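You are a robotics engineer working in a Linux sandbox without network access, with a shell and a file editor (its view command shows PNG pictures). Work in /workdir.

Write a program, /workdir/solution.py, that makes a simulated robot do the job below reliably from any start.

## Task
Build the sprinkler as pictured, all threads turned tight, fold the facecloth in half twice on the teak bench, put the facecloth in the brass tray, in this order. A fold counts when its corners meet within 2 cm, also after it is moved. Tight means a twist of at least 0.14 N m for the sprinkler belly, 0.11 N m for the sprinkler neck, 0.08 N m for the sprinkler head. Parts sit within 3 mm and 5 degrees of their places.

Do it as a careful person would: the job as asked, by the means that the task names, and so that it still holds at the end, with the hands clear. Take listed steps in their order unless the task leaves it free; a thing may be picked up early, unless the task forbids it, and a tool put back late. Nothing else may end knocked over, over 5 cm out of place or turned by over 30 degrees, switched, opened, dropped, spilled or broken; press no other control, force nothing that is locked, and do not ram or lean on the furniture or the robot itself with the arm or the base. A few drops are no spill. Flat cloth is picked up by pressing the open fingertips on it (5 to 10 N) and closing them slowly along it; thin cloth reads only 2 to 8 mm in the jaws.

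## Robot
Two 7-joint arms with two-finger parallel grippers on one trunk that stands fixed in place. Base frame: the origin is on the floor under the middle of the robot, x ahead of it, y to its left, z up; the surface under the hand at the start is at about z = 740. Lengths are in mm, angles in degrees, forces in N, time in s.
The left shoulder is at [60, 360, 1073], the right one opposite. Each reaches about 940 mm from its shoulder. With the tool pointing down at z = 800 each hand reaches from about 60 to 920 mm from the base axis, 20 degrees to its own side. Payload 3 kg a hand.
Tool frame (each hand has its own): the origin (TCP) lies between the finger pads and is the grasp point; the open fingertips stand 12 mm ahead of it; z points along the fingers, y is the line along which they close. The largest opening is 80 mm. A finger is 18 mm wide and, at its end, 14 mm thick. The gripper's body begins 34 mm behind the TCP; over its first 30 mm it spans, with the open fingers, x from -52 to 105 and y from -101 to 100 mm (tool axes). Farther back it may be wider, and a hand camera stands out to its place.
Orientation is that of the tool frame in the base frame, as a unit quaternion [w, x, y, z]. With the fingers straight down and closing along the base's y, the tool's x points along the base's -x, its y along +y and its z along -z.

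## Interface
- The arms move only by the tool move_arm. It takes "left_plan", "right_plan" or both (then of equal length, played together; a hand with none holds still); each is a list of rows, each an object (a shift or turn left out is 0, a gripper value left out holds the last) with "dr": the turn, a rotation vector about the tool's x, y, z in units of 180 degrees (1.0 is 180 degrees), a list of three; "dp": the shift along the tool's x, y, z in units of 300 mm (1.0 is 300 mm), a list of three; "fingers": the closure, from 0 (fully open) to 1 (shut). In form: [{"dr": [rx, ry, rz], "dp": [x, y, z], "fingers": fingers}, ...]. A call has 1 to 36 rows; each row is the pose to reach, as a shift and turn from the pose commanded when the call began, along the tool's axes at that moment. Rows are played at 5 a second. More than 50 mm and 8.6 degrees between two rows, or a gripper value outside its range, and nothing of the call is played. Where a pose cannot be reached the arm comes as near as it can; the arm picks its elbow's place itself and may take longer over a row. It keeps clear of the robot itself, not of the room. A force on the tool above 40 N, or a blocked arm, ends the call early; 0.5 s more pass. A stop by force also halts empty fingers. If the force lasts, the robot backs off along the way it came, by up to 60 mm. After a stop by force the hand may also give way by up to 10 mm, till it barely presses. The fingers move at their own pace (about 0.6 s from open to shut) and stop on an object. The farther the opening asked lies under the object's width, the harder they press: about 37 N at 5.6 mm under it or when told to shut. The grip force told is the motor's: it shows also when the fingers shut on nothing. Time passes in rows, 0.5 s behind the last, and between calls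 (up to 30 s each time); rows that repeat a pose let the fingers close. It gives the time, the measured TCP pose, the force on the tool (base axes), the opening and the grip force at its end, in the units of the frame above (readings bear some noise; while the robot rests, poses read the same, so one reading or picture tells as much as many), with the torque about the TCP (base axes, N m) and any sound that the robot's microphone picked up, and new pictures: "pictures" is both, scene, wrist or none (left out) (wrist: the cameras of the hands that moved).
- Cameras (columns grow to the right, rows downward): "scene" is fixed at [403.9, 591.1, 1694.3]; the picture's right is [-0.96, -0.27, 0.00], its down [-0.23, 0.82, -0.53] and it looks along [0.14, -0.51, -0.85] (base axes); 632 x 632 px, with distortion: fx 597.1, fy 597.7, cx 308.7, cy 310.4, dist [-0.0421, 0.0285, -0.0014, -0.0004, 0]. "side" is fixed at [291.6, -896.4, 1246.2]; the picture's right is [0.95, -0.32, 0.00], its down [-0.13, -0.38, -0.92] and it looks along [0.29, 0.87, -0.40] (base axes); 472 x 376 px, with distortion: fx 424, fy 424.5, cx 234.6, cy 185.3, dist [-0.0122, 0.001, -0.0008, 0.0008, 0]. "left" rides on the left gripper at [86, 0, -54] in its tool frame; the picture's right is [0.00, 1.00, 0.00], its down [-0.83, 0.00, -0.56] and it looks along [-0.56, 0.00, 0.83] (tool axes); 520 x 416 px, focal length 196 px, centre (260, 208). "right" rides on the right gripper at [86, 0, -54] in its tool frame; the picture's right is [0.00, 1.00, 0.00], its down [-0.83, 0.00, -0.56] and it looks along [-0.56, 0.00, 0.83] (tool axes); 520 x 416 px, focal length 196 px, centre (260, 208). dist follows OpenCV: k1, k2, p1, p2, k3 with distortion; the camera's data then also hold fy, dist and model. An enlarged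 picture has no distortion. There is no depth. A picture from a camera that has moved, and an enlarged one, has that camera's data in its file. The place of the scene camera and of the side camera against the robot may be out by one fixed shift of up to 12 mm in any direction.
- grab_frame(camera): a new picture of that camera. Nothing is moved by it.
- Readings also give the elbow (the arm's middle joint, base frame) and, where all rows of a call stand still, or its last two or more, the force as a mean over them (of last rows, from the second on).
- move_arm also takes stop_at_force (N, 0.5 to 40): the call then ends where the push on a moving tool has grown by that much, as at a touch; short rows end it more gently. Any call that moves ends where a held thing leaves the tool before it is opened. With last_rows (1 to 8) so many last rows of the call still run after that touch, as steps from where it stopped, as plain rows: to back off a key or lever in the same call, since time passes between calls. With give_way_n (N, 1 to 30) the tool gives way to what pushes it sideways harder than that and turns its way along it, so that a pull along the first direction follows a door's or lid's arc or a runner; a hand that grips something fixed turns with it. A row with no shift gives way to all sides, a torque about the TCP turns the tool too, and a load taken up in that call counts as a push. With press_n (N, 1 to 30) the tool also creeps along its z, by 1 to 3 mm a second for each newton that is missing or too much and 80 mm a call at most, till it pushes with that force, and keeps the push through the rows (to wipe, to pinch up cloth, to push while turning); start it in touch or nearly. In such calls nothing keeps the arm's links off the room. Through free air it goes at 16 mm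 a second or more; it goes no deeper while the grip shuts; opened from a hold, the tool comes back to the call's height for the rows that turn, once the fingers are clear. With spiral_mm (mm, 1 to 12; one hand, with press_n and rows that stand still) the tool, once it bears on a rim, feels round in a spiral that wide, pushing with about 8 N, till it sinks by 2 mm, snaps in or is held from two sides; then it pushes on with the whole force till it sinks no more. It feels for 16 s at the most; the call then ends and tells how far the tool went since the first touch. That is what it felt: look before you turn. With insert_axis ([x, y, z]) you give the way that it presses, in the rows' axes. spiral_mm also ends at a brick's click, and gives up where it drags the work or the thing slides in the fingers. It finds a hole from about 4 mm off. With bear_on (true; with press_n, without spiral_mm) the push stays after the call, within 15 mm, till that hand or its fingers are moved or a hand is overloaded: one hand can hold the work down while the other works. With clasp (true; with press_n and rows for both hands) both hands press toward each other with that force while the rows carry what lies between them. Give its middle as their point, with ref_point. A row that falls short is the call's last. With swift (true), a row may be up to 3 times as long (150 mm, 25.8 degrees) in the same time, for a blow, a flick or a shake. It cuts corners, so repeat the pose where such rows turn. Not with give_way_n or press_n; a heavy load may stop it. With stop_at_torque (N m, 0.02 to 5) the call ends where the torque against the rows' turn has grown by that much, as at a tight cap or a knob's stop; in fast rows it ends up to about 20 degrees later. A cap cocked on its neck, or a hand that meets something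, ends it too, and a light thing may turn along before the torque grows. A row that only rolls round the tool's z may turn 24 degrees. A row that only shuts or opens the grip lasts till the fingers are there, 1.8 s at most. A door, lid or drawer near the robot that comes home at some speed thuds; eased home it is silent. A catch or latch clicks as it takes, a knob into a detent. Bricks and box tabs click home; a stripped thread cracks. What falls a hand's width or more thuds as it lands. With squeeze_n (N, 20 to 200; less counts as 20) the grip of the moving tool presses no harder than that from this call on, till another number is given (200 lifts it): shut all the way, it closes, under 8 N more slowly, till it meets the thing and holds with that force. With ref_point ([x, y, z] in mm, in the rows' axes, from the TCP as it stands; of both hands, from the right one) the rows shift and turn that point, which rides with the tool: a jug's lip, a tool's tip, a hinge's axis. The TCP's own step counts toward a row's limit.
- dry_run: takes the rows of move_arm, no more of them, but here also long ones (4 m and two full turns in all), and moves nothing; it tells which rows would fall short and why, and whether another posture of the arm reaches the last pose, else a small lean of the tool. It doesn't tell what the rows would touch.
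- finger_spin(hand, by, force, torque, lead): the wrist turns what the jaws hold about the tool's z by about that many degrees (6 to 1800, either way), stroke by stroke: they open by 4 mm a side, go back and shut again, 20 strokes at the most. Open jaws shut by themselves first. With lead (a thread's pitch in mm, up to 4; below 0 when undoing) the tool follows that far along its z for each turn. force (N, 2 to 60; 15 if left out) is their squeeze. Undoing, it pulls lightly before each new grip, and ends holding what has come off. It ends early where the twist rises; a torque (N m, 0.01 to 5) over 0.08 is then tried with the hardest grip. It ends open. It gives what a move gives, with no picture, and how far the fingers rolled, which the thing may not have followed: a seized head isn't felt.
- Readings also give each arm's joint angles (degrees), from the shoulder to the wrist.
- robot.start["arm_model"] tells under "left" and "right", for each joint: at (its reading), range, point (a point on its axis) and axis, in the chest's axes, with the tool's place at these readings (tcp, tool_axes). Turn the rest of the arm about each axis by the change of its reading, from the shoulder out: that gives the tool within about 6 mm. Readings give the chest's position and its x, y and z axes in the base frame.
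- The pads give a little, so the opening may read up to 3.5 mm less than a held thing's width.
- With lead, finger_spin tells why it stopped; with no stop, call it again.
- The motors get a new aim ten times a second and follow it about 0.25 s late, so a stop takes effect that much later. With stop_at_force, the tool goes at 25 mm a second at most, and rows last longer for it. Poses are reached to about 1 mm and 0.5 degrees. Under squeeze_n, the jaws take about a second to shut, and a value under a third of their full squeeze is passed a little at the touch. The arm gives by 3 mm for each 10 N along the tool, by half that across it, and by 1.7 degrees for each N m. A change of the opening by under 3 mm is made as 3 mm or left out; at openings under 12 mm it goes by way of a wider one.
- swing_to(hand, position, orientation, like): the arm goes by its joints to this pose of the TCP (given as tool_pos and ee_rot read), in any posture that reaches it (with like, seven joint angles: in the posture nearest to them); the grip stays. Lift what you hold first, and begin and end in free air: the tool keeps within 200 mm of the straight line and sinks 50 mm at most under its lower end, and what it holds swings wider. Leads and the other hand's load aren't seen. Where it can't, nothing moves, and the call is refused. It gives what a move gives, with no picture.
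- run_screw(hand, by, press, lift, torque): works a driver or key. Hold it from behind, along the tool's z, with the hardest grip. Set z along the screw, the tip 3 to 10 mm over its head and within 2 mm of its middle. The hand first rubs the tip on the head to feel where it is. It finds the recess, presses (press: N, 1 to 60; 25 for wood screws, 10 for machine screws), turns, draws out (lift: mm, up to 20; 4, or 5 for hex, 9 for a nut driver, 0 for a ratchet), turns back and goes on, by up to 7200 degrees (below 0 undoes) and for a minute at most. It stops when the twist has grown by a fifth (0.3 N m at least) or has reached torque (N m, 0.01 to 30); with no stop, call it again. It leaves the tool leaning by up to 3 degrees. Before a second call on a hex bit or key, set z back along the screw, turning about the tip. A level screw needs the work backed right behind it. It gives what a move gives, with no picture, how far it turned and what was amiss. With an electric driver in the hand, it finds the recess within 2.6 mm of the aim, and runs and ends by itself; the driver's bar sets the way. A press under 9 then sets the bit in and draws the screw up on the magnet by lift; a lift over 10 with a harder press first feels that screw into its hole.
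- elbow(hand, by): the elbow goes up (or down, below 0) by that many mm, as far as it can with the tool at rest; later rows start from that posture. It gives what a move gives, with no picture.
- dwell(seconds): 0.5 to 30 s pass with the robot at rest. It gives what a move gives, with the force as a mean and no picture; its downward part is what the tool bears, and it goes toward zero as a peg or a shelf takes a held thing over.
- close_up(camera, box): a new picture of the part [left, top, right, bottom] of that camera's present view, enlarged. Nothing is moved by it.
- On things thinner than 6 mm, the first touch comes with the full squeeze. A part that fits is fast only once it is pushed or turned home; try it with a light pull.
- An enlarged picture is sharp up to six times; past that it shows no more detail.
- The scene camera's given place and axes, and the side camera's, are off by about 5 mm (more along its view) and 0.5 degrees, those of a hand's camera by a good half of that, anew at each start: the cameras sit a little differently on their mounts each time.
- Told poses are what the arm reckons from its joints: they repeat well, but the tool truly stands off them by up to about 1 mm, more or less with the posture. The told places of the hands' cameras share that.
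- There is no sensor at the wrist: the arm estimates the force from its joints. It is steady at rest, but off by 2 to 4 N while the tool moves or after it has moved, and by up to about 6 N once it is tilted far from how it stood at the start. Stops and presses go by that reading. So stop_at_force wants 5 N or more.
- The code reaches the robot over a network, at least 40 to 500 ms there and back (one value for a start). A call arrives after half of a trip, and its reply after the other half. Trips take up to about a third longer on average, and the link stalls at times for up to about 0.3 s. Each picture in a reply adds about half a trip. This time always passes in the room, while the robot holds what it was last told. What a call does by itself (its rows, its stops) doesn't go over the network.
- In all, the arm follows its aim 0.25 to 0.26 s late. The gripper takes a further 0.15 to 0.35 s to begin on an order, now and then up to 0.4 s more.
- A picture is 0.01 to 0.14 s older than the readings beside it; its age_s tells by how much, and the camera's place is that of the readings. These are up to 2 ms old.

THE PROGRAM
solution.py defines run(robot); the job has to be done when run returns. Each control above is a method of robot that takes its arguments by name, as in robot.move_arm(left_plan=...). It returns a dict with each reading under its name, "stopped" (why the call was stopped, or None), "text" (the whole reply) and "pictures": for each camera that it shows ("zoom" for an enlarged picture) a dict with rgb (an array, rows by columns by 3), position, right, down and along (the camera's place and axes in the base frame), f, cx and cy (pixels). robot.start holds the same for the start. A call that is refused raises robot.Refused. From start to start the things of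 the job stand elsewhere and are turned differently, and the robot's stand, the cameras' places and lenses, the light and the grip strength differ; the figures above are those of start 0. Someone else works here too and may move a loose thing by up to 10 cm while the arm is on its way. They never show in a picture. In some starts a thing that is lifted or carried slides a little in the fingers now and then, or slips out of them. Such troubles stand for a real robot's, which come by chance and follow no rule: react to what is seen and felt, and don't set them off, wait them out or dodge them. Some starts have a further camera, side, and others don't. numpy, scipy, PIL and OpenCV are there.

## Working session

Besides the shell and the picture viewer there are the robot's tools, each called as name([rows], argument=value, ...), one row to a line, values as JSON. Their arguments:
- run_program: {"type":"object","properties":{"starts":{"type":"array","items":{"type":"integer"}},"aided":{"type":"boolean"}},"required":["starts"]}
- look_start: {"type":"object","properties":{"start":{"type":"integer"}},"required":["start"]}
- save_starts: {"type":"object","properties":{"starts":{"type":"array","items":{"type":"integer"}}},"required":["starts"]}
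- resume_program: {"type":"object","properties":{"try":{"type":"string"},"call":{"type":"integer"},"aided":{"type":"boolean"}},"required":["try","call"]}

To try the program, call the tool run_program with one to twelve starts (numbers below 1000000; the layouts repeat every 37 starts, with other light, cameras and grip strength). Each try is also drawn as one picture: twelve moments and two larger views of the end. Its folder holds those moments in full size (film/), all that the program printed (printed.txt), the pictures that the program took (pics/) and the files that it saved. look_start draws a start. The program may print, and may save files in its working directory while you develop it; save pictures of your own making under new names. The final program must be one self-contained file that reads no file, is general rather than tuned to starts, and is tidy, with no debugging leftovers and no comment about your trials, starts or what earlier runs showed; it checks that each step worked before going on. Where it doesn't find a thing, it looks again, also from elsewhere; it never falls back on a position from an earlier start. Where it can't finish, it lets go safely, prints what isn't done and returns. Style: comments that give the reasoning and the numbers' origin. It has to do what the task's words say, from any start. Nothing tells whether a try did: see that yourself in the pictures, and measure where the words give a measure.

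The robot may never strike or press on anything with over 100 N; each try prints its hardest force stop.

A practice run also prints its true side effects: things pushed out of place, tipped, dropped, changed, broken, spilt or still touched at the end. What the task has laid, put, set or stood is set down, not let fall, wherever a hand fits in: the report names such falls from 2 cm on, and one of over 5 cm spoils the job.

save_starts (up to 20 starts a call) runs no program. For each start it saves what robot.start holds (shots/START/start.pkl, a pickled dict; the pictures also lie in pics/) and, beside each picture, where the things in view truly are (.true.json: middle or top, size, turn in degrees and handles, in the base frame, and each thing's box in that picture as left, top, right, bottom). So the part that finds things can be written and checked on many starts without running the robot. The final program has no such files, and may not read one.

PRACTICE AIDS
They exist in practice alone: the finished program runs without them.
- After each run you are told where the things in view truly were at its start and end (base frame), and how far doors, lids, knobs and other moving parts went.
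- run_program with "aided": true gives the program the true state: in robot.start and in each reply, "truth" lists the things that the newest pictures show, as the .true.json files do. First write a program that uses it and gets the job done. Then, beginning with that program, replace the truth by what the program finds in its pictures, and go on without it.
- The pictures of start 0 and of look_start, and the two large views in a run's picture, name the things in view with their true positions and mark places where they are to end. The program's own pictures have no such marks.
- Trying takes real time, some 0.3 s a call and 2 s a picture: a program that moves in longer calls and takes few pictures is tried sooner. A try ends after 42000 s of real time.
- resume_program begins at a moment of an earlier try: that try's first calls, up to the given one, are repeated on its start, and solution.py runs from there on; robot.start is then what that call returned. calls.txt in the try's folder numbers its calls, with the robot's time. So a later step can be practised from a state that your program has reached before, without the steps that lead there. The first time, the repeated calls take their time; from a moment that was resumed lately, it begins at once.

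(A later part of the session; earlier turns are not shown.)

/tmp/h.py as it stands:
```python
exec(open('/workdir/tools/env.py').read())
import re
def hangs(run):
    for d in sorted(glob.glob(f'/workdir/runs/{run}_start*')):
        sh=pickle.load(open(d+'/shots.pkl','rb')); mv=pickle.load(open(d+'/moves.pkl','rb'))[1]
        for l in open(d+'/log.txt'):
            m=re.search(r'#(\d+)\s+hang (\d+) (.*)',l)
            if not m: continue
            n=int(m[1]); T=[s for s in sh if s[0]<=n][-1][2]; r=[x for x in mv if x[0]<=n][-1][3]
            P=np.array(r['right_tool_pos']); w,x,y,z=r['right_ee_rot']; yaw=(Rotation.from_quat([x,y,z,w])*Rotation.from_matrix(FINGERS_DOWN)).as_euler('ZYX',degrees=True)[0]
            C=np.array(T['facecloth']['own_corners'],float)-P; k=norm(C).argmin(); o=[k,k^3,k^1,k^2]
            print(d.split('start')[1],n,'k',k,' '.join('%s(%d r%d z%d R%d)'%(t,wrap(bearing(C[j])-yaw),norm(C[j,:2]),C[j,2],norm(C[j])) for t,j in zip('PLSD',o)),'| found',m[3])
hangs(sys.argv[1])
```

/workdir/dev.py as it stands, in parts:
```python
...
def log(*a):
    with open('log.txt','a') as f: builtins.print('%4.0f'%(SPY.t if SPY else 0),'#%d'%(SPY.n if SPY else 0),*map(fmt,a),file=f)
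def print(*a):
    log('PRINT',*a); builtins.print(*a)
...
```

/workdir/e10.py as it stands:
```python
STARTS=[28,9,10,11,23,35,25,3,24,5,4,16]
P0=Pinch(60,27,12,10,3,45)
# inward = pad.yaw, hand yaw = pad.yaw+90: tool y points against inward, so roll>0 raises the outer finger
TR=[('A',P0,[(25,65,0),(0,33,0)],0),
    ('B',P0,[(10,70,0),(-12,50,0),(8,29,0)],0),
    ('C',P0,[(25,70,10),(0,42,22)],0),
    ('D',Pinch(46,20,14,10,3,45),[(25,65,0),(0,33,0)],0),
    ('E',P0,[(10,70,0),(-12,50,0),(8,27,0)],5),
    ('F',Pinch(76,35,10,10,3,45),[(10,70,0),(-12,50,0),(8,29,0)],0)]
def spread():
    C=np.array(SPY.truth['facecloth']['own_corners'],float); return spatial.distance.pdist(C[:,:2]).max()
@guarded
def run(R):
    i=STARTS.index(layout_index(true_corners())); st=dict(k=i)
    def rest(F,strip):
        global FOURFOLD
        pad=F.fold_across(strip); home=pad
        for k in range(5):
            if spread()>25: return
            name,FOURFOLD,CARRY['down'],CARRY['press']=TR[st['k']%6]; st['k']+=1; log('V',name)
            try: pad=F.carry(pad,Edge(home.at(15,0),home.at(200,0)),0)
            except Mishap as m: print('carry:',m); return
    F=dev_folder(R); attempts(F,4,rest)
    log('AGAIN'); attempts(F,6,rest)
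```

```bash
cd /workdir && for s in 9 3 24 23 25 5 10; do echo == $s; awk '{print} /PRINT/{exit} /T piece/{exit}' runs/037_start$s/log.txt | grep -vE "pressed|mount|heap|T tail|T hung" | cut -c6-140 | tail -9; done; python /tmp/h.py 037 | awk '{print $1,$2,$9,$10,$12,$13,$14,$17,$18,"|",$22,$23,$25,$26}' | head -60
```

```text
== 9
#45   hang 8 [105 92 -358.4] 370 4.2
#49   facing [-9.6 91.5 -358.4] 1
#49    T catch 2 [-3 3 -3]
#52   caught 2.9
#60   tail [16.3 1.5 0] [411.6 27.7 0] 396.2 0.78 -2.2 0.98 0.98
#65   pinched left 16 w 2.3 45.1
#69   pinched right 14.6 w 4 45.4
#70    ! [stopped in row 17 (left hand): the held thing left the tool; the commanded pose is now the measured one]
#70 PRINT Facecloth: stopped in row 17 (left hand): the held thing left the tool; the commanded pose is now the measured one
== 3
#15   corner [740.5 -280 740] 60 0.96
#19   pinched right 16.4 w 6.8 6.7
#24   length 475
#48   hang 9 [123 89 -348.8] 360 4
#52   facing [-1.6 89 -348.8] 0.32
#52    T catch 2 [-2 3 4]
#55   caught 0
#55 PRINT Facecloth: the left hand did not catch the corner alone
== 24
#15   corner [736.5 -304.5 740] 60 0.86
#19   pinched right 15.5 w 4 24.9
#24   length 468
#63   hang 14 [9 89 -381.8] 392 1.5
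#63 PRINT Facecloth: no corner stood out to be caught
== 23
#65    T catch 2 [2 1 -1]
#68    T catch 2 [-7 -2 -2]
#71   caught 3.2
#79   tail [15.4 3.5 0] [410.3 15.4 0] 395.1 -1.3 -1.3 0.97 0.98
#84   pinched left 16.2 w 4.3 20.7
#88   pinched right 16.6 w 4.6 20.8
#93   tail [-0.12 26.7 0] [394.4 24.4 0] 394.6 5.7 -0.33 0.97 0.97
#99   piece [[-11 -1.6] [396 -5] [-8 132] [402 129]] 1 L [407 410] W [133.6 134]
#99    T piece [[385 -5 12] [397 6 7] [-0 -1 3] [-5 -2 9]] e1 17 4 max 402 open 0.52 top 21
== 25
#49   facing [-8.5 97.6 -358.9] 0.41
#49    T catch 2 [-2 2 -1]
#52   caught 2.6
#60   tail [16.1 -3.2 0] [412.9 22.4 0] 397.6 3.7 -2.3 0.98 0.98
#65   pinched left 16.2 w 4 35.5
#69   pinched right 16.1 w 4.3 34.8
#74   tail [0.13 18.6 0] [393.8 18.2 0] 393.7 5.9 2.9 0.97 0.97
#80   piece [[-6 4] [396 -3] [-2 137] [404 130]] 1 L [402 406] W [133 133]
#80    T piece [[381 -2 10] [396 5 8] [-0 1 3] [-4 5 7]] e1 16 5 max 400 open 0.51 top 20
== 5
#58   caught 2.8
#66   tail [12.7 9.2 0] [406.4 26.4 0] 394 2.5 -0.5 0.98 0.97
#71   pinched left 16.3 w 4.2 30.9
#75   pinched right 15.3 w 4.2 30.5
#80   tail [15.4 21 0] [396 11 0] 380.7 -1.5 1.5 0.91 0.97
#85   tail [7.4 8 0] [393.3 -0.76 0] 385.9 -1.3 4.7 0.97 0.97
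#90   tail [7.7 -0.12 0] [394.7 -1.3 0] 387 -3.2 5.8 0.97 0.97
#96   piece [[-16 6] [392 5] [-15 135] [402 133]] 1 L [408 417] W [129 128]
#96    T piece [[382 12 13] [392 6 6] [-1 3 3] [-4 8 12]] e1 11 6 max 396 open 0.51 top 27
== 10
#49   caught 2.6
#57   tail [14.7 -2.7 0] [411.9 19.6 0] 397.8 3.2 -2.8 0.97 0.98
#62   pinched left 15.8 w 0 32.3
#66   tail [15.8 0.13 0] [409.4 17.3 0] 394 2.5 -0.5 0.96 0.98
#71   pinched left 15.7 w 2.6 42
#75   pinched right 16.8 w 5.2 11.1
#80   tail [0.26 23.3 0] [395.9 23.8 0] 395.6 0.07 3.1 0.98 0.97
#86   piece [[-6 -3] [399 6] [-6 138] [406 137]] 1 L [405 412] W [141 131]
#86    T piece [[390 10 12] [399 6 6] [0 4 3] [31 21 8]] e1 10 35 max 399 open 0.51 top 26
10 42 L(85 r95 R374) S(-137 r64 D(-91 r61 | found [72 -359.7] 372
11 39 L(62 r100 R375) S(-128 r77 D(-92 r40 | found [60 -360.1] 374
11 158 L(78 r49 R380) S(-154 r112 D(-52 r44 | found [-18 -361.3] 376
11 202 L(-68 r34 R399) S(119 r38 D(-2 r63 | found [69 -367.4] 378
11 267 L(61 r47 R426) S(67 r73 D(-102 r64 | found [6 -388.4] 392
16 42 L(80 r88 R375) S(-133 r59 D(-111 r49 | found [81 -365.3] 376
16 173 L(164 r4 R410) S(33 r108 D(-43 r47 | found [-177 -374.2] 384
23 60 L(-99 r69 R365) S(107 r78 D(44 r20 | found [-84 -362.5] 370
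23 169 L(2 r64 R382) S(-77 r91 D(96 r40 | found [-3 -362.2] 368
23 212 L(-75 r83 R326) S(145 r89 D(-177 r11 | found [60 -369.8] 376
23 280 L(-93 r55 R372) S(68 r59 D(127 r32 | found [-171 -362.6] 372
24 63 L(-87 r46 R367) S(113 r78 D(101 r5 | found [9 -381.8] 392
24 196 L(-103 r59 R345) S(78 r76 D(-178 r5 | found [162 -365.3] 376
25 45 L(99 r98 R373) S(75 r76 D(-79 r49 | found [96 -358.9] 372
25 176 L(103 r42 R371) S(-68 r83 D(-47 r17 | found [-174 -362.6] 372
25 229 L(-123 r37 R390) S(77 r36 D(178 r52 | found [108 -370.3] 376
25 286 L(76 r41 R361) S(-62 r59 D(-115 r55 | found [108 -344.8] 352
25 342 L(-37 r13 R395) S(4 r73 D(-129 r69 | found [135 -370.8] 380
25 406 L(104 r81 R367) S(-56 r45 D(-109 r29 | found [102 -346.2] 356
28 42 L(86 r98 R366) S(-119 r62 D(-64 r57 | found [87 -352.6] 366
28 311 L(63 r73 R379) S(32 r67 D(-80 r57 | found [57 -370.1] 378
3 48 L(130 r88 R356) S(-144 r60 D(-30 r90 | found [123 -348.8] 360
3 113 L(32 r54 R416) S(-117 r83 D(115 r24 | found [-75 -380.3] 392
35 42 L(81 r97 R376) S(-133 r66 D(-102 r61 | found [78 -363.8] 376
35 238 L(-98 r69 R379) S(57 r80 D(124 r9 | found [-105 -357.6] 364
35 266 L(-28 r64 R389) S(-177 r40 D(-138 r27 | found [27 -362.5] 374
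35 305 L(-157 r66 R383) S(-109 r69 D(104 r55 | found [-126 -378.8] 392
35 356 L(121 r7 R372) S(-124 r66 D(-95 r34 | found [3 -360.1] 374
4 42 L(80 r107 R373) S(67 r78 D(-88 r60 | found [84 -358.4] 374
4 162 L(-130 r79 R390) S(43 r53 D(143 r34 | found [-126 -368.1] 378
4 224 L(131 r61 R414) S(36 r77 D(-13 r61 | found [-132 -383.1] 392
4 282 L(-18 r59 R383) S(130 r90 D(95 r33 | found [-87 -369.4] 378
4 350 L(84 r35 R375) S(-75 r31 D(-65 r43 | found [162 -365.2] 372
5 48 L(116 r81 R368) S(72 r78 D(-71 r61 | found [111 -357.8] 368
5 186 L(-61 r86 R388) S(-119 r72 D(96 r53 | found [-63 -366.7] 376
5 274 L(-76 r88 R328) S(-58 r62 D(122 r54 | found [12 -339.8] 346
9 45 L(106 r92 R373) S(78 r72 D(-77 r51 | found [105 -358.4] 370
```

```bash
cd /workdir && cat > /tmp/r.py <<'EOF'
import glob,re,sys
for d in sorted(glob.glob(f'/workdir/runs/{sys.argv[1]}_start*')):
    out=''; kind='T'
    for l in open(d+'/log.txt'):
        t=l.split(); n=t[1] if len(t)>1 else ''
        if ' corner [' in l: kind='C%s'%t[-1]
        elif ' tail [' in l or ' V ' in l or ' piece ' in l: kind='-'
        elif 'pinched right' in l and kind!='-': out+=' %s%s z%s w%s'%(kind,n,t[4],t[6]); kind='-'
        elif 'unfolded' in l: out+=' L%s;'%t[-1][:3]; kind='T'
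        elif ' length ' in l: out+=' L%s'%t[-1][:3]
        elif 'PRINT' in l: out+=' <'+('slip' if 'held thing' in l else l.split(': ')[1].strip()[-12:])+'>'; kind='T'
        elif 'AGAIN' in l: out+=' ||'; kind='T'
    print(d.split('start')[1],out)
EOF
python /tmp/r.py 037
```

```text
10  C0.98#19 z16.1 w5.2 L475 || T#110 z25.7 w0 <ch missed it> T#120 z26.8 w2.2 <slip> T#131 z26.7 w5.2 L271; C0.98#151 z17.9 w6.7 L396 <y one corner> T#172 z21.4 w0 <ch missed it> T#184 z32.8 w8.9 L307; C0.99#202 z15.9 w0 <ch missed it> <slip>
11  C0.97#19 z16 w5.7 L468 || T#119 z29.4 w8 <slip> T#129 z30.2 w7.2 L384; C0.99#147 z18.1 w7.6 L414 <corner alone> C0.82#179 z22.1 w7.6 L411 <corner alone> C0.93#223 z22.4 w5.3 L432 <to be caught> <er lay clear> T#285 z22.6 w0 <ch missed it>
16  C0.95#19 z15.8 w5.5 L475 || T#117 z32.4 w7.9 L417; C0.93#135 z21.4 w4.2 L426 <corner alone> <er lay clear> T#200 z18.1 w0 <ch missed it> T#209 z21 w6.4 L301; C0.72#227 z15.3 w7.3 L403 <y one corner> T#250 z19.6 w0 <ch missed it> T#259 z19.4 w5.9 <slip>
23  C0.74#19 z16.2 w4.1 L465 || T#140 z28.1 w4.6 L433; C0.95#158 z18.1 w6.1 L412 <corner alone> C0.88#192 z19.1 w7.2 L423 <corner alone> C0.98#236 z15.9 w4.1 L436 <to be caught> C0.96#293 z18.4 w6.7 L400 <y one corner> T#314 z23.6 w0 <ch missed it> T#323 z18.4 w0 <ch missed it>
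24  C0.86#19 z15.5 w4 L468 <to be caught> C0.98#76 z20.5 w5.2 <slip> T#86 z33.2 w7.2 L343; C1#106 z15.7 w4.4 <slip> T#116 z19.4 w0 <ch missed it> || T#125 z21.2 w0 <ch missed it> T#134 z33.2 w6.4 L430; C0.93#152 z22.2 w7.6 L451 <corner alone> C0.99#219 z15.5 w4.8 <slip> T#229 z17.8 w0 <ch missed it> T#238 z30.1 w0 <ch missed it> T#247 z24.1 w6.8 L474; C0.87#265 z15.7 w4.8 <slip>
25  C0.97#19 z15.8 w5 L475 || T#120 z27.7 w5 L414; C0.99#138 z15.6 w4 L454 <corner alone> C0.8#203 z20 w5 L412 <corner alone> C0.99#260 z15.4 w4 L472 <corner alone> C0.91#310 z17.3 w4.6 L427 <corner alone> C0.98#365 z15.2 w4 L466 <out of reach>
28  C0.82#19 z15.2 w4 L475 || T#150 z26.1 w4.2 L424; C0.98#168 z15.5 w0 <ch missed it> T#177 z33.6 w7.2 <slip> T#187 z27.7 w4.8 L277; C0.96#205 z21.3 w4.2 L406 <y one corner> T#228 z23 w6.3 L381; C0.93#246 z19.8 w6.3 L394 <y one corner> T#271 z30.3 w5.3 L327; C0.96#291 z16.3 w4.4 L475 <out of reach> <out of reach>
3  C0.96#19 z16.4 w6.8 L475 <corner alone> C0.98#69 z21.9 w2.8 L424 <to be caught> C0.96#129 z19.1 w3.4 L390 <y one corner> T#150 z24.9 w7.4 L358; C0.94#168 z16.2 w5 <slip> || T#180 z21.9 w0 <ch missed it> T#189 z27.7 w8.7 L327; C0.99#209 z16.3 w3.1 <slip> <was not seen> <was not seen> T#230 z38.6 w6.8 L400; C0.98#248 z15.4 w5 <slip> T#261 z18 w5.9 L400; C0.99#281 z16.2 w5.9 <slip>
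35  C0.97#19 z15.5 w5.3 L475 || T#149 z27.7 w6 L435; C0.97#167 z16.3 w0 <ch missed it> T#176 z35.9 w5.5 L388; C0.93#194 z15.4 w5 L456 <to be caught> C0.92#252 z17.2 w7.7 L412 <lie straight> C0.97#291 z16.6 w6 L438 <to be caught> <er lay clear> T#324 z22.3 w3.6 L303; C0.99#342 z17.8 w7.2 L438 <corner alone>
4  C0.92#19 z14.9 w4.8 L475 || T#121 z25.4 w0 <ch missed it> T#130 z30.8 w4.4 L297; C0.95#148 z20.2 w2.4 L412 <to be caught> C0.89#180 z19.9 w3.2 L426 <to be caught> C0.94#237 z15.4 w0 <ch missed it> T#247 z21.3 w6 L289; C0.98#268 z17.7 w6.4 L424 <out of reach> C0.94#315 z18 w4.8 L468 <corner alone>
5  C0.92#19 z14.6 w5.9 L475 || T#136 z24.8 w0 <ch missed it> T#145 z26.5 w5.9 L294; C0.98#163 z17.2 w6.7 L463 <lie straight> C0.98#216 z14.7 w5 <slip> T#227 z24.8 w5 L327; C0.98#245 z20.3 w6.2 L418 <lie straight> <out of reach> <out of reach>
9  C0.95#19 z13.8 w4.9 L475 <slip> C0.98#83 z16.9 w4 L403 <y one corner> T#104 z18.3 w3.8 L315; C0.98#122 z16.8 w0 <ch missed it> T#132 z17.8 w5.7 L393; C0.98#154 z15 w0 <ch missed it> || T#163 z19.8 w4.2 L327; <no clear way> <no clear way> <no clear way> <no clear way> <no clear way> <no clear way>
```

```bash
cd /workdir && ls && wc -l src/*.py dev.py ef.py e10.py
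```

```text
base.py
dev.py
e1.py
e10.py
e2.py
e3.py
e4.py
e5.py
e6.py
e7.py
e8.py
e9.py
ec.py
ef.py
kin.py
mk.sh
old
old_75_fold_035.txt
pics
runs
shots
solution.py
src
start0
tools
v
    82 src/00_head.py
    64 src/08_chain.py
   129 src/10_arms.py
   116 src/20_view.py
   190 src/30_shapes.py
    79 src/35_fit.py
   153 src/40_bench.py
   109 src/45_search.py
   131 src/50_room.py
   135 src/55_scout.py
   160 src/60_plan.py
   252 src/65_build.py
   144 src/70_cloth.py
   423 src/75_fold.py
    66 dev.py
    31 ef.py
    24 e10.py
  2288 total
```

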